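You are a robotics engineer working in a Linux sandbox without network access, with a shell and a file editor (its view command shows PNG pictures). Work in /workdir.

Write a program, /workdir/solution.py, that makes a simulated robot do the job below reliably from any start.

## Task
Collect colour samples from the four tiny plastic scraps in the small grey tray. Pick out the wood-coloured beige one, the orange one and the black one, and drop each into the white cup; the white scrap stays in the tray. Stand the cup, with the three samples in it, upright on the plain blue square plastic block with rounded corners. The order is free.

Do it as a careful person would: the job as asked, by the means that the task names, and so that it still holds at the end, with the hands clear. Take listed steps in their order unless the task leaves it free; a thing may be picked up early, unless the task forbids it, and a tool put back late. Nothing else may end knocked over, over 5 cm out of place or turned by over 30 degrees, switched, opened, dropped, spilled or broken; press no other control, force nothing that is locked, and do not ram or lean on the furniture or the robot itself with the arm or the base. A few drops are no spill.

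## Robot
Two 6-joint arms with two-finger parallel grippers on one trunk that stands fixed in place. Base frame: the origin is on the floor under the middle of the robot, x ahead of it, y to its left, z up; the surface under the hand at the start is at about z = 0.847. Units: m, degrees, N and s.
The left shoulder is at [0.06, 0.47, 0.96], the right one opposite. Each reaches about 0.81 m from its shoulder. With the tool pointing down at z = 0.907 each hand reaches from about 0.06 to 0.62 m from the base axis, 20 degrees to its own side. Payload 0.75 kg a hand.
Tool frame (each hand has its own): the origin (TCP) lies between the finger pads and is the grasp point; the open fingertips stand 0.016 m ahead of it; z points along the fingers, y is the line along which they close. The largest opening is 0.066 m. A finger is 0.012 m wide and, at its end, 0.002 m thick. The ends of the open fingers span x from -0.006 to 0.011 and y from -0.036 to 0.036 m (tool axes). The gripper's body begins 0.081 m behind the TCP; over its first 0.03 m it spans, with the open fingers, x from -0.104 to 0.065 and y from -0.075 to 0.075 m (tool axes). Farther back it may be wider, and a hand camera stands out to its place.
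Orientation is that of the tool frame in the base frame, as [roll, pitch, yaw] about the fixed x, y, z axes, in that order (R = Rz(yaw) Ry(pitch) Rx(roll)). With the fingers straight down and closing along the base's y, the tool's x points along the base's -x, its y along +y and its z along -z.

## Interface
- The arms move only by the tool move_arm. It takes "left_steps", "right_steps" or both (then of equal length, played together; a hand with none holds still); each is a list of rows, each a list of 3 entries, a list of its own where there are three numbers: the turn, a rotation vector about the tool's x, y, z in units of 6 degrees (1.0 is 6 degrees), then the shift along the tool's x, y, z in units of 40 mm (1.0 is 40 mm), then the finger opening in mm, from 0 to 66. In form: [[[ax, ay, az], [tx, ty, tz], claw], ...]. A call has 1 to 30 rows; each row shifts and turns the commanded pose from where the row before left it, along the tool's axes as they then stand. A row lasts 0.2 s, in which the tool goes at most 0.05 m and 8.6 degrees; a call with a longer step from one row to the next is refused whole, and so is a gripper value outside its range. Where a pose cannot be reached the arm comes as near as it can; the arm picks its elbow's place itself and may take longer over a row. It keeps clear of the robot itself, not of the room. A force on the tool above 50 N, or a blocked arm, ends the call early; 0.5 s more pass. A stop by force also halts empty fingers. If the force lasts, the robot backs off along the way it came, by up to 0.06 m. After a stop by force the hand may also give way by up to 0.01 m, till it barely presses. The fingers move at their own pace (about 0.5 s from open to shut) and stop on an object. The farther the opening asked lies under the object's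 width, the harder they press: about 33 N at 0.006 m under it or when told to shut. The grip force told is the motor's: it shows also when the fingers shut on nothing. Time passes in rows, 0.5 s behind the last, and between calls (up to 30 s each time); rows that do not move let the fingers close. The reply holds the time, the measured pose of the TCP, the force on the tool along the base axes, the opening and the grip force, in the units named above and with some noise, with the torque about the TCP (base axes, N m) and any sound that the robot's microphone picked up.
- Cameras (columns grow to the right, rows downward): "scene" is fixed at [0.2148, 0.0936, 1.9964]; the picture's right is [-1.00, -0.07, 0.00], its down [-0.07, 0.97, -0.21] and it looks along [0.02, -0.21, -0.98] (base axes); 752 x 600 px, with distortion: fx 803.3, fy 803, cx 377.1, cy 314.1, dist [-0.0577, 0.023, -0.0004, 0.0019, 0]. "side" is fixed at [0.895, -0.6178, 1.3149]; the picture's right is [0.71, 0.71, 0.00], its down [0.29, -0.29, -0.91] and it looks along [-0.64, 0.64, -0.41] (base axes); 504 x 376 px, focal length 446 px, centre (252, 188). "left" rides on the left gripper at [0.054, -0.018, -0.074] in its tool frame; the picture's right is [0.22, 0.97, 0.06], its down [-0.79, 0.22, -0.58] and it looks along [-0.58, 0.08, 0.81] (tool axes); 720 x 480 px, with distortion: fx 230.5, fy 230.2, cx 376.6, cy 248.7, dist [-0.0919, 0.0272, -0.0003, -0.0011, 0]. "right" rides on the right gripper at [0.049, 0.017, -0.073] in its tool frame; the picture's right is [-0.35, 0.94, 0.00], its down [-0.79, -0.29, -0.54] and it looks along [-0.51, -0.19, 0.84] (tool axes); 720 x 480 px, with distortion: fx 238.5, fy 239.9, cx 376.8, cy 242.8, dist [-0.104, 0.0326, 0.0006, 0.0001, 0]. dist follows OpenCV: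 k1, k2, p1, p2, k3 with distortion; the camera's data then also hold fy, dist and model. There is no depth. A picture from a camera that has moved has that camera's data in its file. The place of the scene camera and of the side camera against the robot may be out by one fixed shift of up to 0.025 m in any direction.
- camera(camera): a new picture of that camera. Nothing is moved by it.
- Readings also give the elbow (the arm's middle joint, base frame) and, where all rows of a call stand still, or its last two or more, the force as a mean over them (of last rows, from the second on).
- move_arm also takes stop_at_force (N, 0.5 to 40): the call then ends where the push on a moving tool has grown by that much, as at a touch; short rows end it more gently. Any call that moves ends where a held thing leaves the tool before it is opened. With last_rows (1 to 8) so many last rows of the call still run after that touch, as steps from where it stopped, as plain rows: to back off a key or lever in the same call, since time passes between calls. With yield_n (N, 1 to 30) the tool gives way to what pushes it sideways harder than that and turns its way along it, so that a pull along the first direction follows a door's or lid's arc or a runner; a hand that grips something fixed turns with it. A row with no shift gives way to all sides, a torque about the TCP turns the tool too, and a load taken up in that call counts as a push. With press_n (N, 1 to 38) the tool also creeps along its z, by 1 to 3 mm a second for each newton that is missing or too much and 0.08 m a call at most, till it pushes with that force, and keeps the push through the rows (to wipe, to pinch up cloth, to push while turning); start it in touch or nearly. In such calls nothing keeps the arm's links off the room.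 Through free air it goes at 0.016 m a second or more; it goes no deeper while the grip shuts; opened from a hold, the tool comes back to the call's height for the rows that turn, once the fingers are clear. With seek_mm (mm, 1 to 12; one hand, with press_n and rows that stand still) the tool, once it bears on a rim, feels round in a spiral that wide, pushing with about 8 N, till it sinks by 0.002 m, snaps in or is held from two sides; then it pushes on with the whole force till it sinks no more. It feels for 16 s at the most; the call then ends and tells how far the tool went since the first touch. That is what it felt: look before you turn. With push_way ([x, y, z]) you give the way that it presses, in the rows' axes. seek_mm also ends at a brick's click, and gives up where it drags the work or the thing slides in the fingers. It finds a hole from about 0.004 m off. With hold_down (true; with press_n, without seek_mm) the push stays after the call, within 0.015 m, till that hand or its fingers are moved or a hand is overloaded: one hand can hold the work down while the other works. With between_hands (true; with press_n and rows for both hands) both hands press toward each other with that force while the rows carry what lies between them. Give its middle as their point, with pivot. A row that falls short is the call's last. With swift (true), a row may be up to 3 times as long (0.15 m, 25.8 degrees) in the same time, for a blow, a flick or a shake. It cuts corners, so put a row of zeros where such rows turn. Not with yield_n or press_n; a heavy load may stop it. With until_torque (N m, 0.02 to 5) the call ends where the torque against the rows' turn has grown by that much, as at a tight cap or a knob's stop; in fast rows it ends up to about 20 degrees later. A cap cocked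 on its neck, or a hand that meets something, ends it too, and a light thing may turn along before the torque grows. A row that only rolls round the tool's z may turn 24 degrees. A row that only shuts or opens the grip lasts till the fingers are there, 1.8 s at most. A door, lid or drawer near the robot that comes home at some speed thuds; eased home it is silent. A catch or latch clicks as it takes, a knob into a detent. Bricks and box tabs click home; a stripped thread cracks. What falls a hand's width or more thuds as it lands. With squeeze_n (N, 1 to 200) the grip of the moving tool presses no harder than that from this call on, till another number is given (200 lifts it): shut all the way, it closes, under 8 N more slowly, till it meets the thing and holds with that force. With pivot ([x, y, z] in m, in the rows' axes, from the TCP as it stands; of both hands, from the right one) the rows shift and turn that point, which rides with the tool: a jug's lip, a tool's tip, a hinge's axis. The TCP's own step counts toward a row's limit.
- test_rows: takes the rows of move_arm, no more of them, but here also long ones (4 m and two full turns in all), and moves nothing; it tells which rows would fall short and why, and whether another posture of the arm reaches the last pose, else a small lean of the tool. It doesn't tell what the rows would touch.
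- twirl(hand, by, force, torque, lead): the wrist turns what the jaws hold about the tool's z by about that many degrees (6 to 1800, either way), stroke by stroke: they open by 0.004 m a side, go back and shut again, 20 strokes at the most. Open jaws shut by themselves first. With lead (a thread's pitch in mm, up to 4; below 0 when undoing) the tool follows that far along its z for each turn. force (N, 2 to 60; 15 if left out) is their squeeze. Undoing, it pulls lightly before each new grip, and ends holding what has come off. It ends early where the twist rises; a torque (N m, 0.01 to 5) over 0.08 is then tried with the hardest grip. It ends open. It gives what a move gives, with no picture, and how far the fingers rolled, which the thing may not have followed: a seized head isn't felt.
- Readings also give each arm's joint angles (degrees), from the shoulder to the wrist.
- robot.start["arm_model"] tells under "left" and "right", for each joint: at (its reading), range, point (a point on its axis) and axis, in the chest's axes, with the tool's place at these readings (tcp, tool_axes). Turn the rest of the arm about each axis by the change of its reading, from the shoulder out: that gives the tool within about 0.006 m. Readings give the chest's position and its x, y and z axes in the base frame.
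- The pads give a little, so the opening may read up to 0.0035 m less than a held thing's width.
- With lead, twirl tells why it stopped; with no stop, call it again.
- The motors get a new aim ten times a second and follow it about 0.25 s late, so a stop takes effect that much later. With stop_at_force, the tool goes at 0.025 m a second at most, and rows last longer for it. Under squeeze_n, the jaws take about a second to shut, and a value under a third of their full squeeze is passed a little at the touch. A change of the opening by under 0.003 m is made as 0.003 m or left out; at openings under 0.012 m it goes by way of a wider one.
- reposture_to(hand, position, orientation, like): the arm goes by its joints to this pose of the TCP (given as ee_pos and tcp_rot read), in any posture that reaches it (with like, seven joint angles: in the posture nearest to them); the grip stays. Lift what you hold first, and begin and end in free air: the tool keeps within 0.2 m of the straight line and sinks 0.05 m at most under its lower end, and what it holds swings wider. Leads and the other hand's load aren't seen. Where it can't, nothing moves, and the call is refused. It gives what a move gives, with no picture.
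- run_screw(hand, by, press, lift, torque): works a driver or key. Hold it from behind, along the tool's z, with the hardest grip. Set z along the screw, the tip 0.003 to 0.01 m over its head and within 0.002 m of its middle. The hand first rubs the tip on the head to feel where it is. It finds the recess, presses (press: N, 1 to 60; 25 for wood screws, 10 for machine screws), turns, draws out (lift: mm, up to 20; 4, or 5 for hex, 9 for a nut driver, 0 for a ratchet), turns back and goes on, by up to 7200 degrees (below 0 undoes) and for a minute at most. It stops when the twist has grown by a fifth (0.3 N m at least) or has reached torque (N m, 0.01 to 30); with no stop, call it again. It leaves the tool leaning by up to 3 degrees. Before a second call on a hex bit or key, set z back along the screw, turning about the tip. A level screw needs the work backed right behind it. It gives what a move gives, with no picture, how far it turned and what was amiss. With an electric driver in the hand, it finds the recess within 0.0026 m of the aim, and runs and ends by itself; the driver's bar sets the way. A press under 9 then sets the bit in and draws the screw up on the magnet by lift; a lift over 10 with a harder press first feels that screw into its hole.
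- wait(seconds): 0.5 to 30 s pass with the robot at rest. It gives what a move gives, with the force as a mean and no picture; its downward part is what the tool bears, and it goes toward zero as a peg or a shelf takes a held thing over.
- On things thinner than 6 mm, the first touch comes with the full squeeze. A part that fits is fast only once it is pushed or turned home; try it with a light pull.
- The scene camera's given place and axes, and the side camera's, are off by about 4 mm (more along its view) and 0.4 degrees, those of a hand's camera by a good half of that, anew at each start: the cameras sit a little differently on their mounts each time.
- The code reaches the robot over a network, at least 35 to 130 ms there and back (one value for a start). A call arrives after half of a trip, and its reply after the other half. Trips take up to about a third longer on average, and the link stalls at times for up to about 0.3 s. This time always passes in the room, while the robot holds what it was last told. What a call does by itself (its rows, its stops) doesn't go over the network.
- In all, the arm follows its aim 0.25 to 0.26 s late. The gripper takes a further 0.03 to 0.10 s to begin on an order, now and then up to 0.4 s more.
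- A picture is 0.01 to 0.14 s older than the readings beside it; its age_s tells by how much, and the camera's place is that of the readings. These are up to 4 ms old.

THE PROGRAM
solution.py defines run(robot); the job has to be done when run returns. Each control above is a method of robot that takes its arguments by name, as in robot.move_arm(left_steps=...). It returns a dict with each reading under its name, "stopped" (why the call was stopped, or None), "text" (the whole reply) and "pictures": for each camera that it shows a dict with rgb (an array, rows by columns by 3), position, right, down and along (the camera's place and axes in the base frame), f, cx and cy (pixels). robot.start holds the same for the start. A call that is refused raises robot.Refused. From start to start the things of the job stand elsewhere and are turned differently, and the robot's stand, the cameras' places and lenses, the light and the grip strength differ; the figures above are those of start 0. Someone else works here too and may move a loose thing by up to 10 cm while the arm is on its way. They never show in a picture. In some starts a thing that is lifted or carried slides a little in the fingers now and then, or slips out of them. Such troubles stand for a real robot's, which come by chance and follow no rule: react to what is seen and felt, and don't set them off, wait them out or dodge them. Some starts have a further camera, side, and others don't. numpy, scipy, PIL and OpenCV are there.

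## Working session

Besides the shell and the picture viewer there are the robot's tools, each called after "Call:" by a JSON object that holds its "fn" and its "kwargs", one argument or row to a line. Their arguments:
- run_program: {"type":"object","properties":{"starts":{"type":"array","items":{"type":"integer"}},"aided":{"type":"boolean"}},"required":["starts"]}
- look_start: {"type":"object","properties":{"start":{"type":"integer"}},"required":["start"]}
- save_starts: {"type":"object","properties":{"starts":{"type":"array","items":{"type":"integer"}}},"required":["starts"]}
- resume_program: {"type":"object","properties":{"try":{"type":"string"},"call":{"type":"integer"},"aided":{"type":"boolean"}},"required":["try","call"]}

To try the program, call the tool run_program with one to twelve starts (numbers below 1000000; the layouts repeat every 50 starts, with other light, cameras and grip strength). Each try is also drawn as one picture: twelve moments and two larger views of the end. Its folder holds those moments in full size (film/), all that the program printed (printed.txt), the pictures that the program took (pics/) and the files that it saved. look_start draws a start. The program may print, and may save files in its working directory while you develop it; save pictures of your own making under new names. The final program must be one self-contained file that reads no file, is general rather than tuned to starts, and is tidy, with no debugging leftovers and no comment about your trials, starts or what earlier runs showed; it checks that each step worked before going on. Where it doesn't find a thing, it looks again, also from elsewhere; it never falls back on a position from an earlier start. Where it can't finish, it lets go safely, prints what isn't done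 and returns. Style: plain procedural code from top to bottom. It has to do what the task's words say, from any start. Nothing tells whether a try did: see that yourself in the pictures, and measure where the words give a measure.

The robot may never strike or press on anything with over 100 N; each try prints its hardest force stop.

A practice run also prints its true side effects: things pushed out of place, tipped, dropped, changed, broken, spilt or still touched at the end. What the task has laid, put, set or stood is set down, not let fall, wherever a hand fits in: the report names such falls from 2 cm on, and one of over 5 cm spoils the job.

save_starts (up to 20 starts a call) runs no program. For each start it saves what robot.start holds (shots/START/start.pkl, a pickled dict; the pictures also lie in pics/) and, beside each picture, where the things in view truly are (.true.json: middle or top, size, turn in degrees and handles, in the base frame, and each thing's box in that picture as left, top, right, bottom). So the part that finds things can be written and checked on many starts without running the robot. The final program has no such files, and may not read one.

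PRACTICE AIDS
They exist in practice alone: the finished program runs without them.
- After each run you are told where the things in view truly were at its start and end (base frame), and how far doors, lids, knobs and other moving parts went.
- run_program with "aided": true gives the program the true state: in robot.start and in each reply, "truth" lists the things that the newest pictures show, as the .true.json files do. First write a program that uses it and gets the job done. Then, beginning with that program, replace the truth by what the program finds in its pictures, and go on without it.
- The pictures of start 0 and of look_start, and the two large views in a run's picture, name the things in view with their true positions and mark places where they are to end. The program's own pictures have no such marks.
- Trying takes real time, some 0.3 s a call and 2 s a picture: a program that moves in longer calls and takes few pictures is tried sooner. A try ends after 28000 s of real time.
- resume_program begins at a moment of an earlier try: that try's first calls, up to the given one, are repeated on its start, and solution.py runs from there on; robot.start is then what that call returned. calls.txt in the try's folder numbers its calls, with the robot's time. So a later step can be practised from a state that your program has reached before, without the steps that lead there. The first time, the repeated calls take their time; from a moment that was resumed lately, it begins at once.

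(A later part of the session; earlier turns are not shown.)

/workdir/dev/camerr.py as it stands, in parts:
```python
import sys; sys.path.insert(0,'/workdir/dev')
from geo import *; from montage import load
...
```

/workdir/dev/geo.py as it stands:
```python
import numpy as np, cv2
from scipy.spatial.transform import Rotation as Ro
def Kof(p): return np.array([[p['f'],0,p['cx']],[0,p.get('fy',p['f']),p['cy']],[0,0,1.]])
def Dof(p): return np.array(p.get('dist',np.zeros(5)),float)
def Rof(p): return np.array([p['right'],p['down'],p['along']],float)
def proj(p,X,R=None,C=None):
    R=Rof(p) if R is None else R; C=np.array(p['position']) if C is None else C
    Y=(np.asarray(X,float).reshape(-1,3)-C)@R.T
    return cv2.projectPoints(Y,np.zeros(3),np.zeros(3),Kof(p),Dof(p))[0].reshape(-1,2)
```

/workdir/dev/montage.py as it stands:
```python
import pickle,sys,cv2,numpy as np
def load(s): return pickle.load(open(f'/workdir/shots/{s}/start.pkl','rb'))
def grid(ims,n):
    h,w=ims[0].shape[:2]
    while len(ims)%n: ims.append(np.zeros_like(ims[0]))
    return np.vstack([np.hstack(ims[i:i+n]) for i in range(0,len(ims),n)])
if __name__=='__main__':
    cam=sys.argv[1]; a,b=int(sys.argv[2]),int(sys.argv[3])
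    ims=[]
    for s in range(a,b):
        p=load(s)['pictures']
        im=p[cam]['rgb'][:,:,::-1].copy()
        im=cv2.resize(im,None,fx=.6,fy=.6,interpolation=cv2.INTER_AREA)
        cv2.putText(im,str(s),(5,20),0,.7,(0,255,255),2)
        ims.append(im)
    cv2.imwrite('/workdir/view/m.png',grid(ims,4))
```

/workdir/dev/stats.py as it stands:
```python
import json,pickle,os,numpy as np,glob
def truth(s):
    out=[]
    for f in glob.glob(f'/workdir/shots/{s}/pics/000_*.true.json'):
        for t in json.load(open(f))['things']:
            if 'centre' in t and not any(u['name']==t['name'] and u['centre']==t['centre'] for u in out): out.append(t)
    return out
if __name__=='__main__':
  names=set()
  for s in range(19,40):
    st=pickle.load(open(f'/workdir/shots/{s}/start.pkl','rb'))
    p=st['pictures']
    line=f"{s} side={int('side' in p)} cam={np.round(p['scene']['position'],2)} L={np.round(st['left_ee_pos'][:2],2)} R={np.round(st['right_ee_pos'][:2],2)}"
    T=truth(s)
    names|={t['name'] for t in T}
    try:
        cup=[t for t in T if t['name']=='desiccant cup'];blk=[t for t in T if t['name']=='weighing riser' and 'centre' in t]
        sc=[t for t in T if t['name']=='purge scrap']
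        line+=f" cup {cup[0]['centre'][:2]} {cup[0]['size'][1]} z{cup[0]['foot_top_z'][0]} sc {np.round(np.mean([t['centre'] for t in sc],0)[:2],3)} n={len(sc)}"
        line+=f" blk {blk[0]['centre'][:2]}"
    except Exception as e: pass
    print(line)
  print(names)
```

```bash
cd /workdir && cat > dev/xlib.py <<'E'
import numpy as np, cv2, pickle, time
from scipy.spatial.transform import Rotation as Ro
np.set_printoptions(precision=4,suppress=True,linewidth=200)
def rot(st,h): return Ro.from_euler('xyz',st[h+'_tcp_rot'],degrees=True).as_matrix()
def pos(st,h): return np.array(st[h+'_ee_pos'])
SH={'left':np.array([.06,.47,.96]),'right':np.array([.06,-.47,.96])}
DOWN=np.diag([-1.,1,-1])
def orient(h,p,yaw,tilt):
    d=np.array(p)-SH[h]; d[2]=0; d/=np.linalg.norm(d)
    ax=np.cross(d,[0,0,1.])
    return Ro.from_rotvec(ax*np.radians(tilt)).as_matrix()@Ro.from_euler('z',yaw,degrees=True).as_matrix()@DOWN
def rows(p0,R0,p1,R1,claw,step=.03,ang=7.,still=0):
    rv=Ro.from_matrix(R0.T@R1).as_rotvec()
    n=int(max(1,np.ceil(np.linalg.norm(p1-p0)/step),np.ceil(np.degrees(np.linalg.norm(rv))/ang)))
    out=[];R=R0
    for i in range(n):
        out.append([list(map(float,np.degrees(rv)/n/6)),list(map(float,R.T@(p1-p0)/n/.04)),claw])
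        R=R@Ro.from_rotvec(rv/n).as_matrix()
    return out+[[[0,0,0],[0,0,0],claw]]*still
LOG=[]
E
cat dev/xlib.py - > solution.py <<'E'
def run(robot):
    st=robot.start; h='right'
    print([k for k in st], [a for a in dir(robot) if not a.startswith('_')])
    cp,cR=pos(st,h),rot(st,h)
    def go(p,R,claw,cams=(),**kw):
        nonlocal cp,cR
        p=np.array(p,float)
        t0=time.time()
        r=robot.move_arm(**{h+'_steps':rows(cp,cR,p,R,claw)},**kw)
        cp,cR=p,R
        print('cmd',p,'err mm',(pos(r,h)-p)*1000,'rot',np.degrees(Ro.from_matrix(rot(r,h)@R.T).as_rotvec()).round(1),r['stopped'],r[h+'_contact_force'],r[h+'_gripper_width'],r[h+'_joint angles'],r['t'],list(r['pictures']),round(time.time()-t0,1))
        LOG.append(r)
        for c in cams:
            LOG.append(robot.camera(camera=c))
        return r
    r=go(cp,cR,66); print(r['text'])
    go(cp,cR,66); go(cp,cR,66)
    for w in (0,30):
        go(cp,cR,w,('right','side'))
    print(LOG[-1]['text'], list(LOG[-1]))
    for z in (1.05,0.98):
        p=[0.291,-0.22,z]; go(p,orient(h,p,0,0),30,('right',))
    go([0.291,-0.22,1.02],cR,30)
    for z in (1.0,0.95,0.92):
        p=[0.365,-0.0,z]; go(p,orient(h,p,0,15),30,('right','side'))
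    LOG.append(robot.camera(camera='scene'))
    for d in ([.002,0,0],[.002,0,0],[-.002,0,0],[-.002,0,0],[0,.002,0],[0,.002,0],[0,-.002,0],[0,-.002,0],[0,0,.002],[0,0,.002],[0,0,.002],[0,0,-.002],[0,0,-.002]):
        go(cp+d,cR,30)
    p=[0.365,-0.0,.95]; go(p,cR,30); go(p,orient(h,p,90,15),30,('right','side','scene'))
    print(robot.test_rows(right_steps=rows(cp,cR,cp+[0.1,0.1,0],cR,30)))
    pickle.dump(LOG,open('log.pkl','wb'))
E
```

```text
(no output)
```

Call:
{"fn": "run_program", "kwargs": {
  "starts": [0],
  "aided": true
}}

```text
start 0: the program ran to its end; ended at 27 s after 43 calls; force stops 0; side effects: none; picture: runs/003_start0/film.png
truly, at the start (base frame, m): purge scrap middle [0.367, 0.039, 0.857], turned 103.0 degrees; desiccant cup middle [0.291, -0.22, 0.884], turned -45.0 degrees; purge scrap middle [0.393, 0.025, 0.857], turned 157.0 degrees; purge scrap middle [0.338, 0.0, 0.857], turned -157.0 degrees; weighing riser top [0.343, -0.39, 0.876], turned -4.0 degrees; weighing riser middle [0.343, -0.39, 0.862], turned 0.0 degrees; printed clip middle [0.532, -0.446, 0.855], turned 113.0 degrees; printed gear middle [0.553, 0.277, 0.855], turned -93.0 degrees; sanding block middle [0.619, -0.33, 0.862], turned -29.0 degrees; filament spool middle [0.459, 0.836, 0.99], turned -33.0 degrees; printed gear middle [0.565, 0.192, 0.855], turned -76.0 degrees; job card middle [0.585, -0.624, 0.856], turned -83.0 degrees; pad of job cards middle [0.589, -0.621, 0.852], turned -85.0 degrees; nail brush middle [0.633, -0.186, 0.864], turned -117.0 degrees; purge scrap middle [0.361, -0.043, 0.857], turned -107.0 degrees; marker pen middle [0.713, -0.487, 0.856], turned -30.0 degrees
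truly, at the end (base frame, m): purge scrap middle [0.367, 0.039, 0.857], turned 103.0 degrees; desiccant cup middle [0.375, -0.24, 0.884], turned -44.0 degrees; purge scrap middle [0.393, 0.025, 0.857], turned 157.0 degrees; purge scrap middle [0.338, 0.0, 0.857], turned -157.0 degrees; weighing riser top [0.343, -0.39, 0.876], turned -4.0 degrees; scrap tray middle [0.364, 0.003, 0.869], turned -107.0 degrees; purge scrap middle [0.361, -0.043, 0.857], turned -107.0 degrees; printed bracket middle [0.548, 0.101, 0.868], turned -13.0 degrees; sponge middle [0.613, -0.026, 0.863]; printed gear middle [0.565, 0.192, 0.855], turned -76.0 degrees; nail brush middle [0.633, -0.186, 0.864], turned -117.0 degrees; printed gear middle [0.553, 0.277, 0.855], turned -93.0 degrees; printed bracket middle [0.726, -0.061, 0.868], turned 32.0 degrees; filament spool middle [0.459, 0.836, 0.99], turned -33.0 degrees; weighing riser middle [0.343, -0.39, 0.862], turned 0.0 degrees; usb stick middle [0.714, -0.218, 0.855], turned -3.0 degrees
se from here)', 'right hand would fall short': 'row 3, 4, 5 (row 3: the arm is stretched; short by 0.016 m and 0.0 degrees; no clear posture reaches the last pose from here)', 'truth': [{'name': 'purge scrap', 'centre': [0.367, 0.039, 0.857], 'size': [0.017, 0.017, 0.013], 'yaw': 103.0, 'tilt': 0, 'foot_top_z': [0.851, 0.864]}, {'name': 'desiccant cup', 'centre': [0.375, -0.24, 0.884], 'size': [0.075, 0.073, 0.074], 'yaw': -44.0, 'tilt': 0, 'foot_top_z': [0.847, 0.921]}, {'name': 'purge scrap', 'centre': [0.393, 0.025, 0.857], 'size': [0.017, 0.017, 0.013], 'yaw': 157.0, 'tilt': 0, 'foot_top_z': [0.851, 0.864]}, {'name': 'purge scrap', 'centre': [0.338, 0.0, 0.857], 'size': [0.017, 0.017, 0.013], 'yaw': -157.0, 'tilt': 0, 'foot_top_z': [0.851, 0.864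]}, {'name': 'weighing riser', 'top': [0.343, -0.39, 0.876], 'size': [0.119, 0.119], 'yaw': -4.0}, {'name': 'scrap tray', 'centre': [0.364, 0.003, 0.869], 'size': [0.143, 0.091, 0.045], 'yaw': -107.0, 'tilt': 0, 'foot_top_z': [0.847, 0.892]}, {'name': 'purge scrap', 'centre': [0.361, -0.043, 0.857], 'size': [0.017, 0.017, 0.013], 'yaw': -107.0, 'tilt': 0, 'foot_top_z': [0.851, 0.864]}, {'name': 'printed bracket', 'centre': [0.548, 0.101, 0.868], 'size': [0.05, 0.03, 0.042], 'yaw': -13.0, 'tilt': 0, 'foot_top_z': [0.847, 0.889]}, {'name': 'sponge', 'centre': [0.613, -0.026, 0.863], 'corners': [[0.666, -0.012, 0.85], [0.581, 0.018, 0.85], [0.561, -0.039, 0.85], [0.646, -0.069, 0.876]], 'top_z': 0.879}, {'name': 'printed gear', 'centre': [0.565, 0.192, 0.855], 'size': [0.049, 0.049, 0.015], 'yaw': -76.0, 'tilt': 180, 'foot_top_z': [0.847, 0.862]}, {'name': 'nail brush', 'centre': [0.633, -0.186, 0.864], 'size': [0.095, 0.036, 0.034], 'yaw': -117.0, 'tilt': 0, 'foot_top_z': [0.847, 0.881]}, {'name': 'printed gear', 'centre': [0.553, 0.277, 0.855], 'size': [0.049, 0.049, 0.015], 'yaw': -93.0, 'tilt': 180, 'foot_top_z': [0.847, 0.862]}, {'name': 'printed bracket', 'centre': [0.726, -0.061, 0.868], 'size': [0.05, 0.03, 0.042], 'yaw': 32.0, 'tilt': 0, 'foot_top_z': [0.847, 0.889]}, {'name': 'filament spool', 'centre': [0.459, 0.836, 0.99], 'size': [0.2, 0.2, 0.066], 'yaw': -33.0, 'tilt': 0, 'foot_top_z': [0.957, 1.023]}, {'name': 'weighing riser', 'centre': [0.343, -0.39, 0.862], 'size': [0.119, 0.119, 0.029], 'yaw': 0.0, 'tilt': 0, 'foot_top_z': [0.847, 0.876]}, {'name': 'usb stick', 'centre': [0.714, -0.218, 0.855], 'size': [0.054, 0.017, 0.01], 'yaw': -3.0, 'tilt': 90, 'foot_top_z': [0.847, 0.864]}], 'pictures': {}}
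```

```bash
cd /workdir && ls runs/003_start0 runs/003_start0/pics; cut -c1-260 runs/003_start0/printed.txt | grep -v '^left_\|^chest'; head -5 runs/003_start0/calls.txt | cut -c1-200
```

```text
runs/003_start0:
calls.txt
film
film.png
log.pkl
pics
printed.txt
solution.py

runs/003_start0/pics:
000_left.json
000_left.png
000_right.json
000_right.png
000_scene.json
000_scene.png
000_side.json
000_side.png
005_right.json
005_right.png
006_side.json
006_side.png
008_right.json
008_right.png
009_side.json
009_side.png
012_right.json
012_right.png
014_right.json
014_right.png
017_right.json
017_right.png
018_side.json
018_side.png
021_right.json
021_right.png
022_side.json
022_side.png
024_right.json
024_right.png
025_side.json
025_side.png
026_scene.json
026_scene.png
044_right.json
044_right.png
045_side.json
045_side.png
046_scene.json
046_scene.png
['stopped', 'text', 't', 'left_ee_pos', 'left_tcp_rot', 'left_contact_force', 'left_torque', 'left_gripper_width', 'left_gripper_force', 'left_joint angles', 'left_elbow', 'right_ee_pos', 'right_tcp_rot', 'right_contact_force', 'right_torque', 'right_gripper_w
cmd [ 0.3549 -0.3919  1.1074] err mm [ 0.  -0.3  0. ] rot [-0.1 -0.   0. ] None [-1.2, -0.8, -2.0] 0.066 [14.8, -9.2, 0.0, 91.2, -0.1, 98.8, 14.7] 0.8 [] 0.6
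t: 0.8
right_ee_pos: [0.3549, -0.3922, 1.1074]
right_tcp_rot: [-179.7, -0.7, -179.9]
right_contact_force: [-1.2, -0.8, -2.0]
right_mean force: [-1.38, -1.03, -1.56]
right_torque: [0.07, 0.07, 0.04]
right_gripper_width: 0.066
right_gripper_force: 0.2
right_joint angles: [14.8, -9.2, 0.0, 91.2, -0.1, 98.8, 14.7]
right_elbow: [0.0699, -0.4668, 1.2662]
right joints allow a turn about the tool's z of: [160.0, -190.0]
cmd [ 0.3549 -0.3919  1.1074] err mm [ 0.  -0.3  0. ] rot [-0.1 -0.   0. ] None [-1.9, -1.3, -1.6] 0.066 [14.8, -9.2, 0.0, 91.2, -0.1, 98.8, 14.7] 1.6 [] 0.5
cmd [ 0.3549 -0.3919  1.1074] err mm [ 0.  -0.3  0. ] rot [-0.1 -0.   0. ] None [-1.6, -1.1, -1.2] 0.066 [14.8, -9.2, 0.0, 91.2, -0.1, 98.8, 14.7] 2.3 [] 0.7
cmd [ 0.3549 -0.3919  1.1074] err mm [ 0.1 -0.4  0. ] rot [-0.1 -0.   0. ] None [-2.0, -1.2, -1.7] 0.0 [14.8, -9.2, 0.0, 91.2, -0.1, 98.8, 14.7] 3.5 [] 1.0
cmd [ 0.3549 -0.3919  1.1074] err mm [0. 0. 0.] rot [ 0.1  0.  -0. ] None [3.4, 2.3, 3.6] 0.03 [14.8, -9.2, 0.0, 91.2, 0.1, 98.8, 14.7] 4.5 [] 0.8
taken ['stopped', 'text', 'taken', 'truth', 'pictures']
cmd [ 0.291 -0.22   1.05 ] err mm [-2.1 -3.4  0.4] rot [-0.5  0.2  0.1] None [-8.8, -9.9, -6.1] 0.03 [47.2, -3.9, 0.0, 96.4, -0.1, 88.1, 47.1] 6.6 [] 1.7
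cmd [ 0.291 -0.22   0.98 ] err mm [0.5 0.6 6.9] rot [ 0.2 -0.4  0.3] None [1.9, 2.6, 7.3] 0.03 [47.4, -2.0, 0.0, 106.5, -0.2, 75.1, 47.1] 7.9 [] 0.9
cmd [ 0.291 -0.22   1.02 ] err mm [ -1.6  -1.  -10. ] rot [-1.4  1.   0.2] None [-1.0, -2.0, -8.8] 0.03 [47.5, -2.0, 0.0, 102.0, -0.2, 81.7, 47.2] 8.9 [] 1.0
cmd [ 0.365 -0.     1.   ] err mm [-0.8 -0.7 -2.4] rot [-0.8 -0.2  0.1] None [-13.6, -22.5, -8.0] 0.03 [57.2, 32.0, 0.0, 56.5, -0.5, 77.1, 57.1] 11.1 [] 2.0
cmd [ 0.365 -0.     0.95 ] err mm [-0.1  0.9  5. ] rot [-0.2 -0.5 -0. ] None [3.0, 4.0, 6.6] 0.03 [57.3, 32.4, 0.0, 64.1, -0.6, 68.4, 57.3] 12.2 [] 1.1
cmd [ 0.365 -0.     0.92 ] err mm [-0.8  0.5  4.7] rot [-0.2 -0.5  0.1] None [2.8, 5.4, 6.9] 0.03 [57.3, 33.3, 0.0, 68.3, -0.6, 63.3, 57.3] 13.1 [] 0.7
cmd [0.367 0.    0.92 ] err mm [-1.8  0.1  1.3] rot [-0.4 -0.4 -0.1] None [-3.3, -3.8, 2.9] 0.03 [57.2, 33.6, 0.0, 68.4, -0.6, 63.1, 57.3] 14.1 [] 0.8
cmd [0.369 0.    0.92 ] err mm [-2.  -1.6 -1.8] rot [-0.7 -0.3  0. ] None [-12.9, -18.6, -3.0] 0.03 [57.0, 34.0, 0.0, 68.4, -0.6, 63.1, 57.1] 14.8 [] 0.7
cmd [0.367 0.    0.92 ] err mm [ 0.1 -1.6 -1.8] rot [-0.7 -0.3  0. ] None [-4.1, -7.4, -0.7] 0.03 [57.0, 34.0, 0.0, 68.4, -0.6, 63.1, 57.1] 15.6 [] 0.8
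cmd [0.365 0.    0.92 ] err mm [ 1.6 -1.3 -1.8] rot [-0.7 -0.3  0. ] None [-0.5, -3.3, 1.4] 0.03 [57.0, 34.0, 0.0, 68.4, -0.6, 63.1, 57.1] 16.4 [] 0.7
cmd [0.365 0.002 0.92 ] err mm [ 0.8 -2.5 -1.9] rot [-0.8 -0.3 -0. ] None [-8.6, -14.5, -3.9] 0.03 [57.1, 34.0, 0.0, 68.4, -0.6, 63.2, 57.2] 17.1 [] 0.8
cmd [0.365 0.004 0.92 ] err mm [ 0.9 -2.3 -1.5] rot [-0.7 -0.3  0. ] None [-13.1, -19.7, -3.2] 0.03 [57.2, 34.3, 0.0, 67.6, -0.6, 63.5, 57.3] 17.9 [] 0.8
cmd [0.365 0.002 0.92 ] err mm [ 0.9 -0.2 -1.5] rot [-0.7 -0.3  0. ] None [-0.6, -1.6, 1.9] 0.03 [57.2, 34.4, 0.0, 67.6, -0.6, 63.5, 57.3] 18.6 [] 0.8
cmd [0.365 0.    0.92 ] err mm [ 0.5  1.1 -2.9] rot [-0.8 -0.2 -0. ] None [7.0, 11.1, 5.4] 0.03 [57.2, 34.4, 0.0, 67.8, -0.6, 63.4, 57.3] 19.4 [] 1.0
cmd [0.365 0.    0.922] err mm [ 0.7  1.  -4.9] rot [-0.8 -0.2 -0. ] None [3.2, 7.5, 2.5] 0.03 [57.2, 34.4, 0.0, 67.8, -0.6, 63.4, 57.3] 20.2 [] 0.8
cmd [0.365 0.    0.924] err mm [ 0.6  0.8 -7. ] rot [-0.9 -0.2 -0. ] None [4.6, 9.0, 1.2] 0.03 [57.2, 34.4, 0.0, 67.8, -0.6, 63.5, 57.3] 20.9 [] 0.8
cmd [0.365 0.    0.926] err mm [ 0. -0. -9.] rot [-1.1  0.  -0. ] None [3.7, 4.5, -1.0] 0.03 [57.2, 34.4, 0.0, 67.8, -0.6, 63.8, 57.3] 21.7 [] 0.7
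cmd [0.365 0.    0.924] err mm [ 0. -0. -7.] rot [-1.1  0.  -0. ] None [3.4, 6.3, 0.7] 0.03 [57.2, 34.4, 0.0, 67.8, -0.6, 63.8, 57.3] 22.4 [] 0.8
cmd [0.365 0.    0.922] err mm [ 0.2  0.2 -5. ] rot [-1.1  0.  -0. ] None [8.0, 11.7, 5.0] 0.03 [57.2, 34.4, 0.0, 67.8, -0.6, 63.7, 57.3] 23.2 [] 0.6
cmd [ 0.365 -0.     0.95 ] err mm [ -1.1  -2.  -21.1] rot [-2.2  0.7 -0.1] None [-3.6, -5.9, -8.0] 0.03 [57.2, 34.3, 0.0, 65.3, -0.6, 67.7, 57.3] 24.0 [] 0.7
cmd [ 0.365 -0.     0.95 ] err mm [  0.   -1.5 -17.5] rot [-2.   0.8 -0.3] None [5.8, 10.0, -2.1] 0.03 [57.2, 34.3, 0.0, 64.7, -0.7, 68.2, -32.5] 27.1 [] 3.4
{'stopped': None, 'text': 'right hand would fall short: row 3, 4, 5 (row 3: the arm is stretched; short by 0.016 m and 0.0 degrees; no clear posture reaches the last pose from here)', 'right hand would fall short': 'row 3, 4, 5 (row 3: the arm is stretched; sh
1 0.8 s move_arm
2 1.6 s move_arm
3 2.3 s move_arm
4 3.5 s move_arm
5 3.5 s camera
```

```bash
cd /workdir && head -1 runs/003_start0/printed.txt | cut -c380-; cat > dev/show.py <<'E'
import sys,cv2,numpy as np
sys.path.insert(0,'/workdir/dev')
from montage import grid
n=int(sys.argv[1]); sc=float(sys.argv[2])
ims=[]
for f in sys.argv[3:]:
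    im=cv2.imread(f)
    if ims: im=cv2.resize(im,ims[0].shape[1::-1],interpolation=cv2.INTER_AREA if sc<1 else cv2.INTER_CUBIC)
    else: im=cv2.resize(im,None,fx=sc,fy=sc,interpolation=cv2.INTER_AREA if sc<1 else cv2.INTER_CUBIC)
    cv2.putText(im,f.split('/')[-1][:-4],(5,18),0,.55,(0,255,255),1)
    ims.append(im)
cv2.imwrite('/workdir/view/m.png',grid(ims,n))
E
cd runs/003_start0/pics; python3 /workdir/dev/show.py 3 0.9 005_right.png 008_right.png 012_right.png 014_right.png 017_right.png 021_right.png 024_right.png 044_right.png 045_side.png
```

```text
 'arm_model'] ['Refused', 'start']
```

View /workdir/view/m.png

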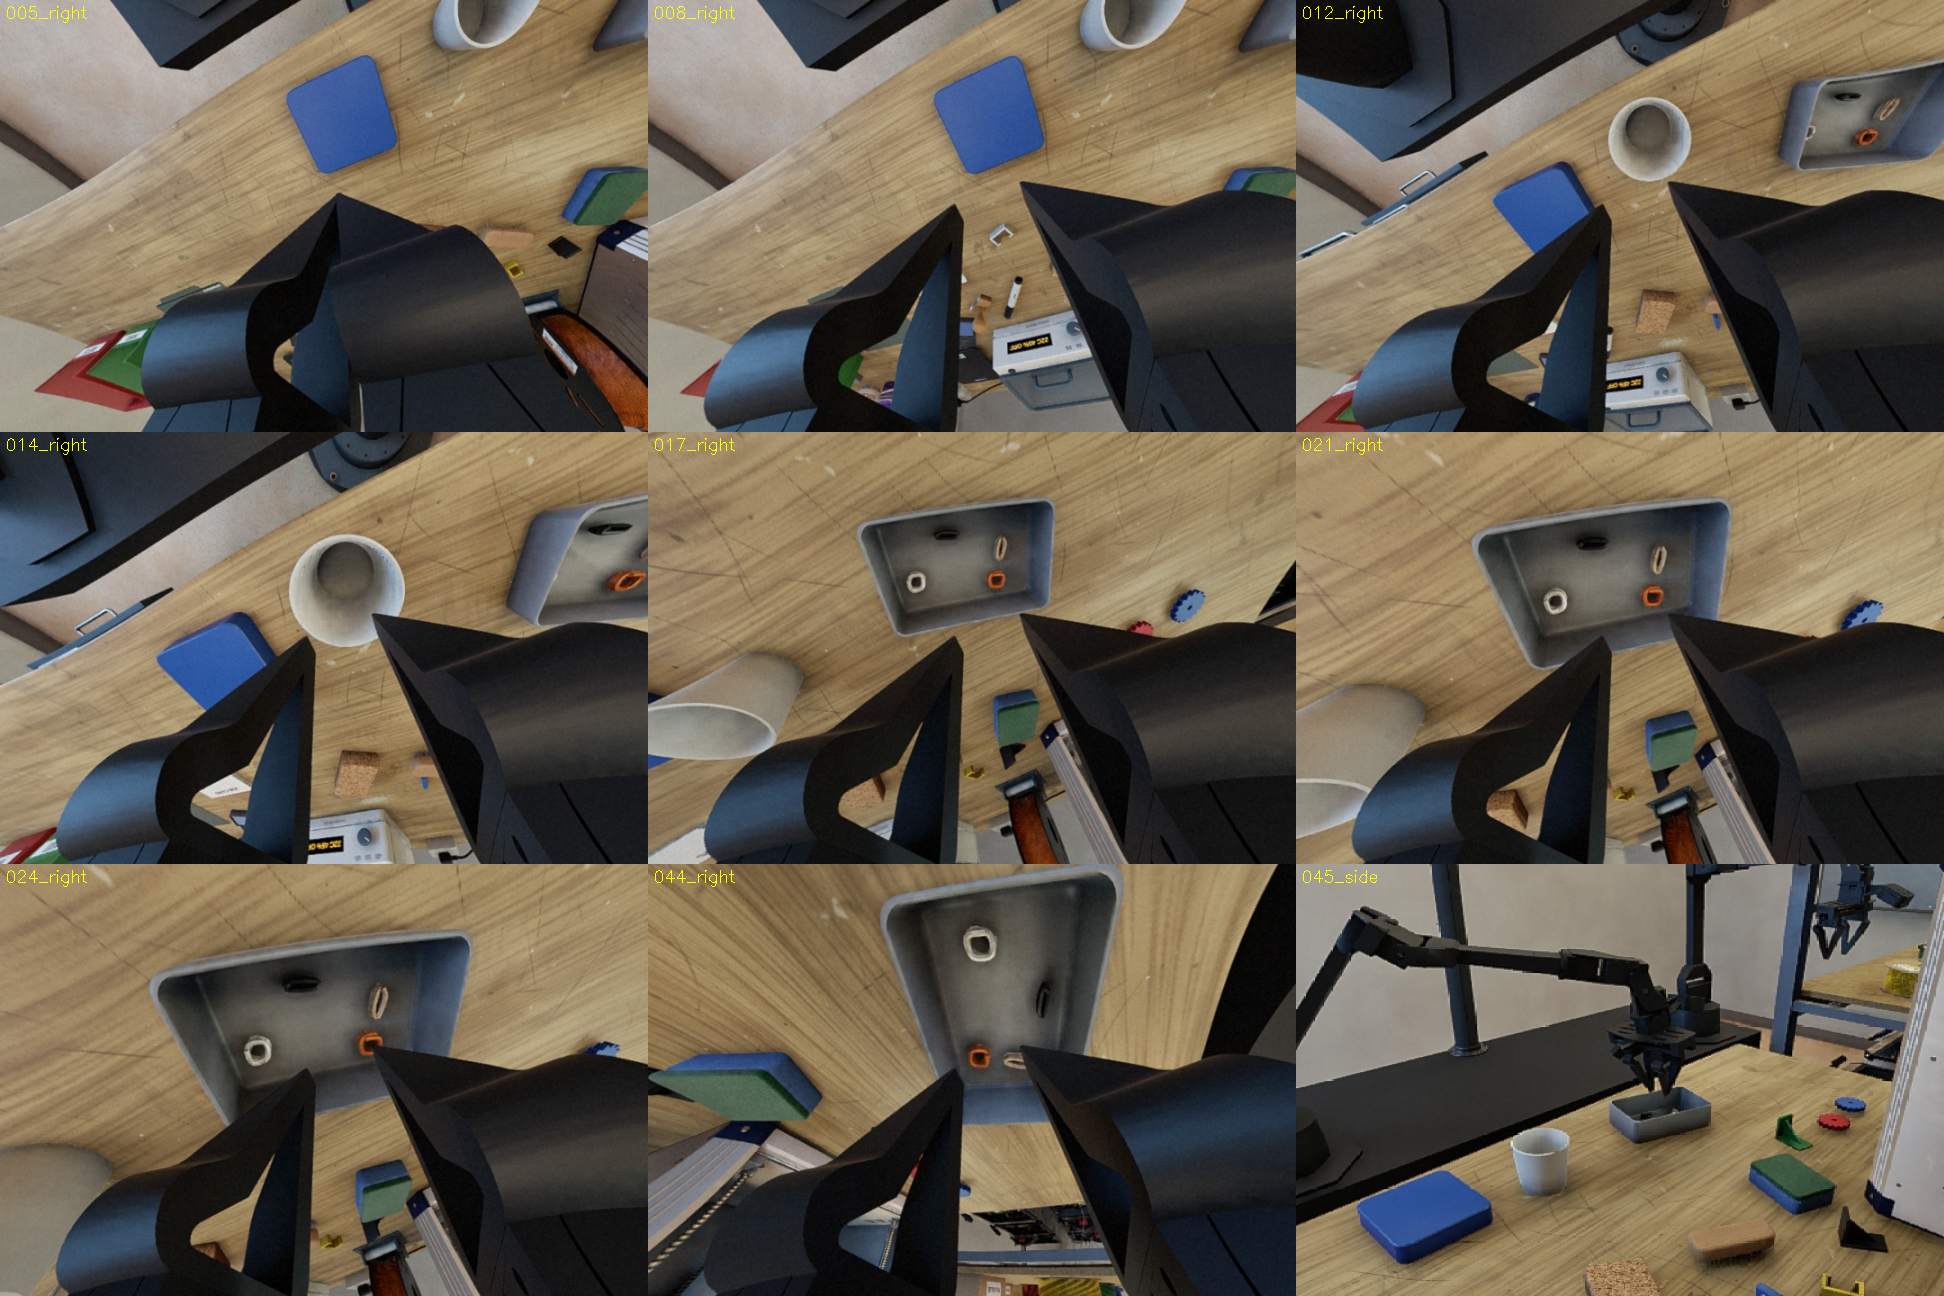

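```bash
cd /workdir && cat dev/xlib.py - > solution.py <<'E'
def run(robot):
    st=robot.start; h='right'
    cp,cR=pos(st,h),rot(st,h)
    def go(p,R,claw,cams=(),**kw):
        nonlocal cp,cR
        p=np.array(p,float)
        r=robot.move_arm(**{h+'_steps':rows(cp,cR,p,R,claw,still=2)},**kw)
        cp,cR=p,R
        print('cmd',p,'err mm',(pos(r,h)-p)*1000,'rot',np.degrees(Ro.from_matrix(rot(r,h)@R.T).as_rotvec()).round(1),r['stopped'],r[h+'_contact_force'],r[h+'_gripper_width'],r[h+'_joint angles'],r['t'])
        LOG.append(r)
        for c in cams:
            LOG.append(robot.camera(camera=c))
        return r
    c=st['pictures']['side']
    ray=c['along']-0.29*c['down']; ray/=np.linalg.norm(ray)
    z=c['right']; p=c['position']+0.37*ray+0.03*z
    x=-ray; y=np.cross(z,x); R=Ro.from_matrix(np.c_[x,y,z]).as_matrix()
    go([0.5,-0.42,1.2],orient(h,[0.5,-0.42,1.2],0,60),0)
    for a in (90,45,0,-45,-90):
        go(p,R@Ro.from_euler('z',180+a,degrees=True).as_matrix(),20,('side',))
    for w in (0,10,20,40,66):
        go(p,R@Ro.from_euler('z',180,degrees=True).as_matrix(),w,('side','right') if w in (0,66) else ('right',))
    pickle.dump(LOG,open('log.pkl','wb'))
E
```

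```text
(no output)
```

Call:
{"fn": "run_program", "kwargs": {
  "starts": [0],
  "aided": true
}}

```text
start 0: the program ran to its end; ended at 28 s after 23 calls; force stops 0; side effects: none; picture: runs/004_start0/film.png
truly, at the start (base frame, m): purge scrap middle [0.367, 0.039, 0.857], turned 103.0 degrees; desiccant cup middle [0.291, -0.22, 0.884], turned -45.0 degrees; purge scrap middle [0.393, 0.025, 0.857], turned 157.0 degrees; purge scrap middle [0.338, 0.0, 0.857], turned -157.0 degrees; weighing riser top [0.343, -0.39, 0.876], turned -4.0 degrees; weighing riser middle [0.343, -0.39, 0.862], turned 0.0 degrees; printed clip middle [0.532, -0.446, 0.855], turned 113.0 degrees; printed gear middle [0.553, 0.277, 0.855], turned -93.0 degrees; sanding block middle [0.619, -0.33, 0.862], turned -29.0 degrees; filament spool middle [0.459, 0.836, 0.99], turned -33.0 degrees; printed gear middle [0.565, 0.192, 0.855], turned -76.0 degrees; job card middle [0.585, -0.624, 0.856], turned -83.0 degrees; pad of job cards middle [0.589, -0.621, 0.852], turned -85.0 degrees; nail brush middle [0.633, -0.186, 0.864], turned -117.0 degrees; purge scrap middle [0.361, -0.043, 0.857], turned -107.0 degrees; marker pen middle [0.713, -0.487, 0.856], turned -30.0 degrees
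truly, at the end (base frame, m): purge scrap middle [0.367, 0.039, 0.857], turned 103.0 degrees; desiccant cup middle [0.291, -0.22, 0.884], turned -45.0 degrees; purge scrap middle [0.393, 0.025, 0.857], turned 157.0 degrees; purge scrap middle [0.338, 0.0, 0.857], turned -157.0 degrees; weighing riser top [0.343, -0.39, 0.876], turned -4.0 degrees; printed gear middle [0.553, 0.277, 0.855], turned -93.0 degrees; dryer heat dial middle [0.798, -0.375, 0.909], turned to -50.0 degrees (shut -50.0, open 50.0); filament spool middle [0.459, 0.836, 0.99], turned -33.0 degrees; sanding block middle [0.619, -0.33, 0.862], turned -29.0 degrees; printed gear middle [0.565, 0.192, 0.855], turned -76.0 degrees; nail brush middle [0.633, -0.186, 0.864], turned -117.0 degrees; usb stick middle [0.714, -0.218, 0.855], turned -3.0 degrees; marker pen middle [0.713, -0.487, 0.856], turned -30.0 degrees; printed clip middle [0.532, -0.446, 0.855], turned 113.0 degrees; printed clip middle [0.748, -0.159, 0.855], turned 23.0 degrees; dryer lid middle [0.972, -0.449, 0.957], turned to -0.0 degrees (shut 0.0, open 100.0)
truly, parts that move: dryer heat dial turns from -50 (shut) to 50 (open) degrees: -50 at the start, -50 to -50 on the way, -50 at the end; dryer start key slides from 0 (shut) to 2 (open) mm: -0 at the start, -0 to -0 on the way, -0 at the end; dryer lid turns from 0 (shut) to 100 (open) degrees: -0 at the start, -0 to -0 on the way, -0 at the end
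cmd [ 0.5  -0.42  1.2 ] err mm [ 2.   1.1 -4.9] rot [-0.   1.   0.1] None [8.6, 2.7, 6.2] 0.0 [6.5, -15.8, 0.0, 99.5, 0.3, 37.4, 6.2] 2.8
cmd [ 0.6569 -0.3379  1.2622] err mm [-1.047  -2.2227  4.3662] rot [-0.1 -0.1  0.1] None [-1.2, -1.6, 3.7] 0.02 [-1.5, 20.0, 0.0, 61.4, 82.1, 47.3, 93.3] 8.4
cmd [ 0.6569 -0.3379  1.2622] err mm [ 0.153  -1.5227  1.7662] rot [0.3 0.3 0.2] None [-4.5, -0.3, 0.0] 0.02 [-1.4, 20.3, 0.0, 61.4, 82.2, 47.3, 48.6] 10.8
cmd [ 0.6569 -0.3379  1.2622] err mm [ 1.053  -1.0227  0.9662] rot [ 0.1  0.4 -0.1] None [2.7, -0.7, 3.3] 0.02 [-1.3, 20.3, 0.0, 61.5, 81.9, 46.9, 3.6] 13.2
cmd [ 0.6569 -0.3379  1.2622] err mm [ 1.053  -0.9227  0.6662] rot [ 0.1  0.2 -0. ] None [-1.0, 0.3, 1.6] 0.02 [-1.3, 20.3, 0.0, 61.6, 82.2, 46.9, -41.8] 15.6
cmd [ 0.6569 -0.3379  1.2622] err mm [ 1.053  -0.9227  0.2662] rot [0.3 0.5 0. ] None [1.7, 0.2, 2.7] 0.02 [-1.3, 20.3, 0.0, 61.6, 82.0, 46.9, -86.3] 18.1
cmd [ 0.6569 -0.3379  1.2622] err mm [ 1.353  -1.0227 -1.2338] rot [-0.2  0.3 -0.1] None [0.1, -0.7, 2.6] 0.0 [-1.3, 20.3, 0.0, 61.8, 82.1, 46.8, 3.1] 21.7
cmd [ 0.6569 -0.3379  1.2622] err mm [ 1.353  -1.0227 -0.9338] rot [-0.   0.3 -0.1] None [-0.7, -0.4, 3.2] 0.01 [-1.3, 20.3, 0.0, 61.8, 82.2, 46.8, 3.1] 23.2
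cmd [ 0.6569 -0.3379  1.2622] err mm [ 1.453  -1.1227 -1.6338] rot [-0.2  0.4 -0.2] None [-8.7, 0.1, -2.5] 0.02 [-1.3, 20.3, 0.0, 61.8, 81.9, 46.8, 3.3] 24.6
cmd [ 0.6569 -0.3379  1.2622] err mm [ 1.453  -1.1227 -1.6338] rot [-0.   0.6 -0.2] None [-6.6, -0.4, -2.0] 0.04 [-1.3, 20.3, 0.0, 61.8, 81.9, 46.8, 3.5] 26.1
cmd [ 0.6569 -0.3379  1.2622] err mm [ 1.453  -1.1227 -1.6338] rot [-0.2  0.4 -0.2] None [-4.2, -0.3, -0.3] 0.066 [-1.3, 20.3, 0.0, 61.8, 81.9, 46.8, 3.2] 27.5
```

```bash
cd /workdir && cat > dev/fing.py <<'E'
import sys; sys.path.insert(0,'/workdir/dev')
from geo import *; from montage import grid; from xlib import *
L=pickle.load(open('runs/004_start0/log.pkl','rb'))
ims=[];last=None
for r in L:
    if 'right_ee_pos' in r: last=r
    if 'side' in r['pictures']:
        p=r['pictures']['side']; P=pos(last,'right'); d=(P-p['position'])@p['along']
        u=proj(p,P-0.05*p['right'])[0]
        k=3*d*1000/p['f']   # 3 px per mm
        M=np.array([[k,0,270-k*u[0]],[0,k,240-k*u[1]]])
        im=cv2.warpAffine((255*(p['rgb'][:,:,::-1]/255.)**.6).astype(np.uint8),M,(540,480),flags=cv2.INTER_CUBIC)
        for x in range(0,540,30):
            for y in range(0,480,30): cv2.circle(im,(x,y),1,(0,0,255),-1)
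        ims.append(im)
cv2.imwrite('view/m.png',grid([ims[i] for i in (0,1,2,4,5,6)],3))
E
python3 dev/fing.py
```

```text
(no output)
```

View /workdir/view/m.png

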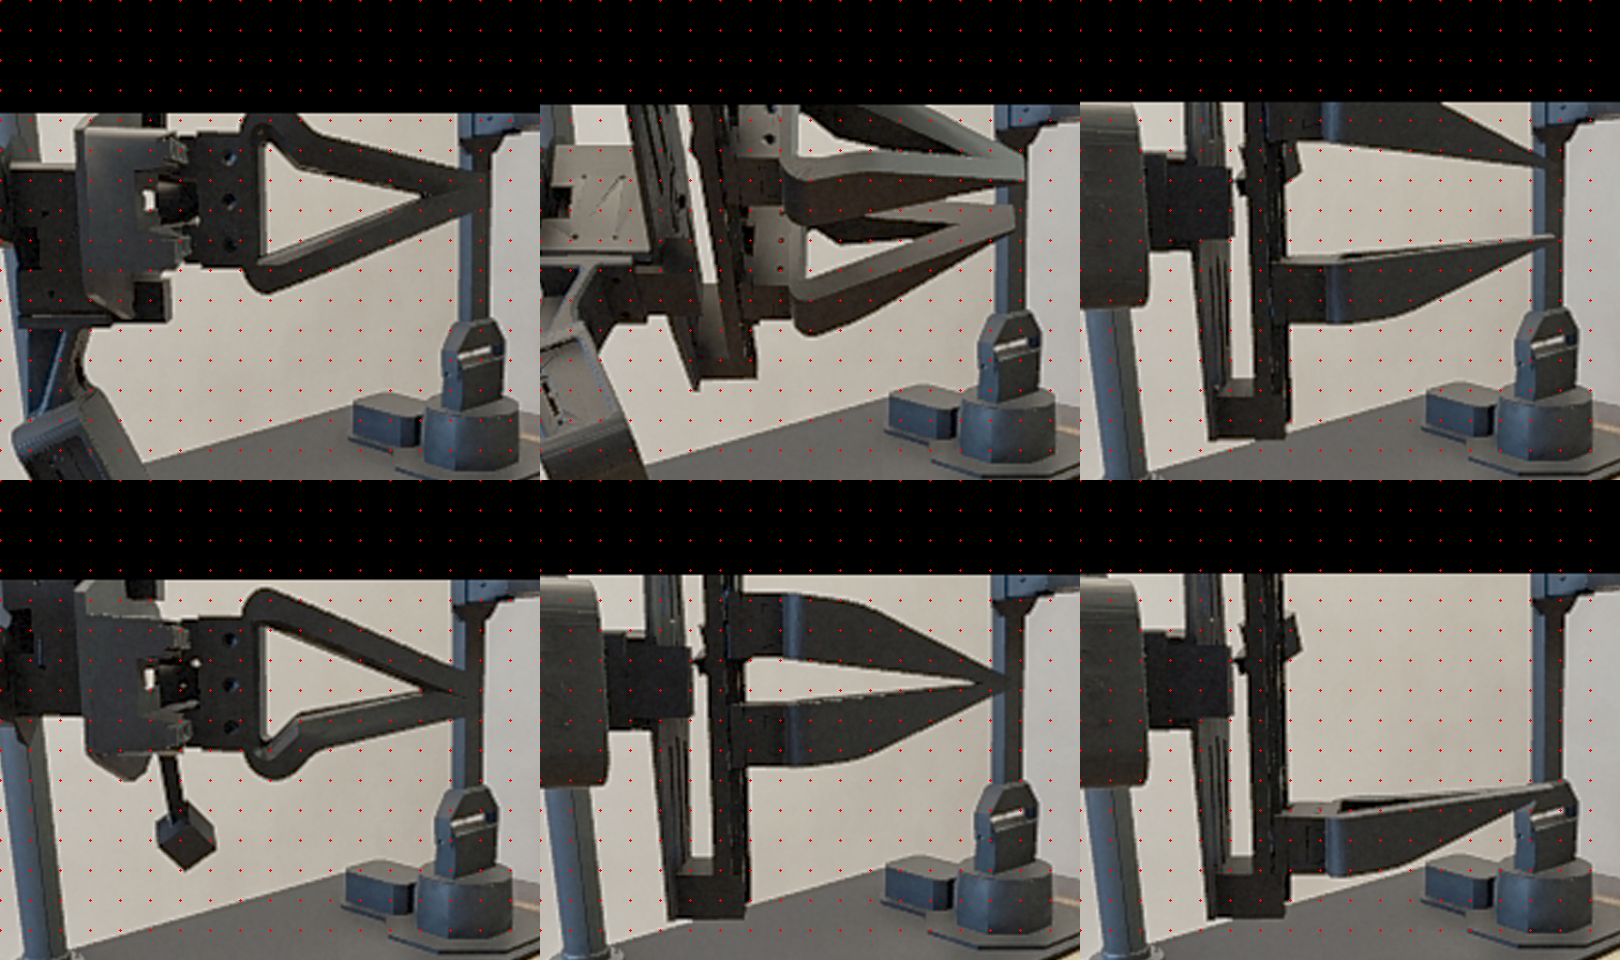

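```bash
cd /workdir && cat > dev/st2.py <<'E'
import sys; sys.path.insert(0,'/workdir/dev')
from stats import *
SH={'L':np.array([.06,.47]),'R':np.array([.06,-.47])}
def need(h,p,z):
    r=np.linalg.norm(np.array(p[:2])-SH[h])
    for t in range(0,91,5):
        if np.hypot(r-.2*np.sin(np.radians(t)),z+.2*np.cos(np.radians(t))-.96)<.585: return t
    return 99
for s in range(1,40):
    T=truth(s)
    g=lambda n:[t for t in T if t['name']==n]
    if not g('scrap tray'): continue
    tr=g('scrap tray')[0]; a=np.radians(tr['yaw']); M=np.array([[np.cos(a),np.sin(a)],[-np.sin(a),np.cos(a)]])
    P=np.array([M@(np.array(t['centre'][:2])-tr['centre'][:2]) for t in g('purge scrap')])
    P=P[np.argsort(P[:,0])]
    d=(np.array(tr['size'][:2])/2-abs(P))*1000
    nn=min(np.linalg.norm(P[i]-P[j]) for i in range(len(P)) for j in range(i))*1000
    b=g('weighing riser'); c=g('desiccant cup')[0]['centre']
    gap=np.linalg.norm(np.maximum(abs(M@(np.array(c[:2])-tr['centre'][:2]))-np.array(tr['size'][:2])/2,0))
    print(s,' '.join('%2.0f/%2.0f'%tuple(x) for x in d),'nn%2.0f'%nn,'cupgap%3.0f'%(gap*1000),' '.join(f"{h}: {max(need(h,t['centre'],.93) for t in g('purge scrap')):2d} {need(h,c,.96):2d} {need(h,b[0]['centre'],.98) if b else -1:2d}" for h in 'LR'))
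E
python3 dev/st2.py
```

```text
1 16/43 51/13 48/21 25/34 nn41 cupgap115 L: 99 30  0 R:  0  0 50
2 40/20 59/43 55/44 25/37 nn29 cupgap178 L:  0 50 99 R: 50  0  0
3 23/32 40/26 67/30 23/33 nn30 cupgap 98 L:  0  0 60 R: 60  5  0
4 24/15 53/35 62/28 24/35 nn27 cupgap219 L:  0 65 99 R: 30  0  0
5 37/37 67/27 59/33 26/33 nn31 cupgap 81 L:  0 20 75 R: 40  5  0
6 30/41 72/14 62/40 27/32 nn31 cupgap132 L:  0 25 99 R: 50  0  0
7 24/34 40/27 53/45 25/35 nn30 cupgap151 L:  0 40 99 R: 40 10  0
8 25/21 47/40 55/27 24/36 nn38 cupgap139 L:  0 15 50 R: 99 10  0
9 21/39 67/36 59/17 24/33 nn32 cupgap166 L: 60  0  0 R:  0 30 99
10 43/46 65/22 57/25 23/37 nn33 cupgap195 L: 15 99 99 R: 15  0  0
13 19/18 55/41 42/25 24/38 nn38 cupgap109 L: 10 35 45 R: 99 35  0
14 27/15 29/20 64/31 26/33 nn40 cupgap 93 L:  0 20 75 R: 55  0  0
15 12/41 49/36 63/40 25/35 nn35 cupgap219 L:  0 35 99 R: 60  0  0
16 18/39 44/38 53/19 23/34 nn27 cupgap 97 L:  0 25 99 R: 60 20  0
17 11/30 64/21 61/18 25/38 nn42 cupgap105 L:  0 30 80 R: 50 15  0
18 11/13 67/29 66/33 25/35 nn28 cupgap171 L: 20 99 99 R: 15  0  0
19 36/24 43/35 46/24 25/33 nn28 cupgap119 L: 99 10 -1 R:  0  0 -1
20 25/44 64/22 46/27 24/35 nn35 cupgap204 L:  0 50 50 R: 55  5  0
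21 30/45 67/26 43/18 27/36 nn41 cupgap102 L:  0 25 40 R: 65 15  0
22 29/36 31/11 47/14 25/33 nn37 cupgap170 L: 10 60 99 R: 20  0  0
23 48/33 64/30 56/37 25/37 nn35 cupgap146 L:  0 30 35 R: 99 40  0
24 27/45 74/27 73/28 27/38 nn42 cupgap 62 L:  0 20 65 R: 50 40  0
25 13/43 40/30 62/35 24/37 nn34 cupgap125 L:  0 30 99 R: 45 20  0
26 38/35 56/26 54/47 24/38 nn32 cupgap133 L:  5 40 50 R: 65 15  0
27 21/22 71/12 41/14 27/34 nn43 cupgap 61 L:  0  0 -1 R: 99 45 -1
28 25/15 58/29 51/45 24/36 nn28 cupgap 83 L:  5 25 70 R: 45  0  0
29 22/17 33/28 58/43 25/37 nn34 cupgap111 L: 55  5  0 R: 10 20 99
30 33/16 52/22 56/24 24/35 nn43 cupgap 85 L: 10 40 99 R: 10 10  0
31 24/20 35/38 65/44 24/36 nn35 cupgap123 L:  0 45 99 R: 60 35  0
32 26/20 62/45 44/30 26/37 nn33 cupgap165 L:  0 20 70 R: 99 20  0
33 17/42 67/20 54/41 26/34 nn30 cupgap 99 L:  0 10 55 R: 99 20  0
34 17/44 64/22 59/41 24/35 nn29 cupgap103 L:  0  0 35 R: 99 35  0
35 21/22 31/29 61/24 25/32 nn34 cupgap164 L: 99  5  0 R:  0 30 99
36 46/18 68/23 55/19 26/35 nn42 cupgap 54 L:  0 15 70 R: 80 40  0
37 36/17 63/21 60/41 26/33 nn34 cupgap 89 L:  5 45 80 R: 50 30  0
38 31/24 50/43 48/14 25/35 nn31 cupgap 90 L:  0 15 99 R: 99 40  0
39 30/43 71/30 54/35 26/38 nn37 cupgap 80 L: 10 50 99 R: 25  0  0
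```

Call:
{"fn": "save_starts", "kwargs": {
  "starts": [52,55,57,59,61,63,65,67,68,69,72,77,79,81,84,89,118,119,122,127]
}}

```text
shots/52: start.pkl, pics/000_scene.true.json, pics/000_right.true.json, pics/000_left.true.json, pics/000_side.true.json
shots/55: start.pkl, pics/000_scene.true.json, pics/000_right.true.json, pics/000_left.true.json, pics/000_side.true.json
shots/57: start.pkl, pics/000_scene.true.json, pics/000_right.true.json, pics/000_left.true.json, pics/000_side.true.json
shots/59: start.pkl, pics/000_scene.true.json, pics/000_right.true.json, pics/000_left.true.json, pics/000_side.true.json
shots/61: start.pkl, pics/000_scene.true.json, pics/000_right.true.json, pics/000_left.true.json, pics/000_side.true.json
shots/63: start.pkl, pics/000_scene.true.json, pics/000_right.true.json, pics/000_left.true.json, pics/000_side.true.json
shots/65: start.pkl, pics/000_scene.true.json, pics/000_right.true.json, pics/000_left.true.json, pics/000_side.true.json
shots/67: start.pkl, pics/000_scene.true.json, pics/000_right.true.json, pics/000_left.true.json, pics/000_side.true.json
shots/68: start.pkl, pics/000_scene.true.json, pics/000_right.true.json, pics/000_left.true.json, pics/000_side.true.json
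shots/69: start.pkl, pics/000_scene.true.json, pics/000_right.true.json, pics/000_left.true.json, pics/000_side.true.json
shots/72: start.pkl, pics/000_scene.true.json, pics/000_right.true.json, pics/000_left.true.json, pics/000_side.true.json
shots/77: start.pkl, pics/000_scene.true.json, pics/000_right.true.json, pics/000_left.true.json, pics/000_side.true.json
shots/79: start.pkl, pics/000_scene.true.json, pics/000_right.true.json, pics/000_left.true.json, pics/000_side.true.json
shots/81: start.pkl, pics/000_scene.true.json, pics/000_right.true.json, pics/000_left.true.json, pics/000_side.true.json
shots/84: start.pkl, pics/000_scene.true.json, pics/000_right.true.json, pics/000_left.true.json, pics/000_side.true.json
shots/89: start.pkl, pics/000_scene.true.json, pics/000_right.true.json, pics/000_left.true.json, pics/000_side.true.json
shots/118: start.pkl, pics/000_scene.true.json, pics/000_right.true.json, pics/000_left.true.json, pics/000_side.true.json
shots/119: start.pkl, pics/000_scene.true.json, pics/000_right.true.json, pics/000_left.true.json, pics/000_side.true.json
shots/122: start.pkl, pics/000_scene.true.json, pics/000_right.true.json, pics/000_left.true.json, pics/000_side.true.json
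shots/127: start.pkl, pics/000_scene.true.json, pics/000_right.true.json, pics/000_left.true.json, pics/000_side.true.json
```

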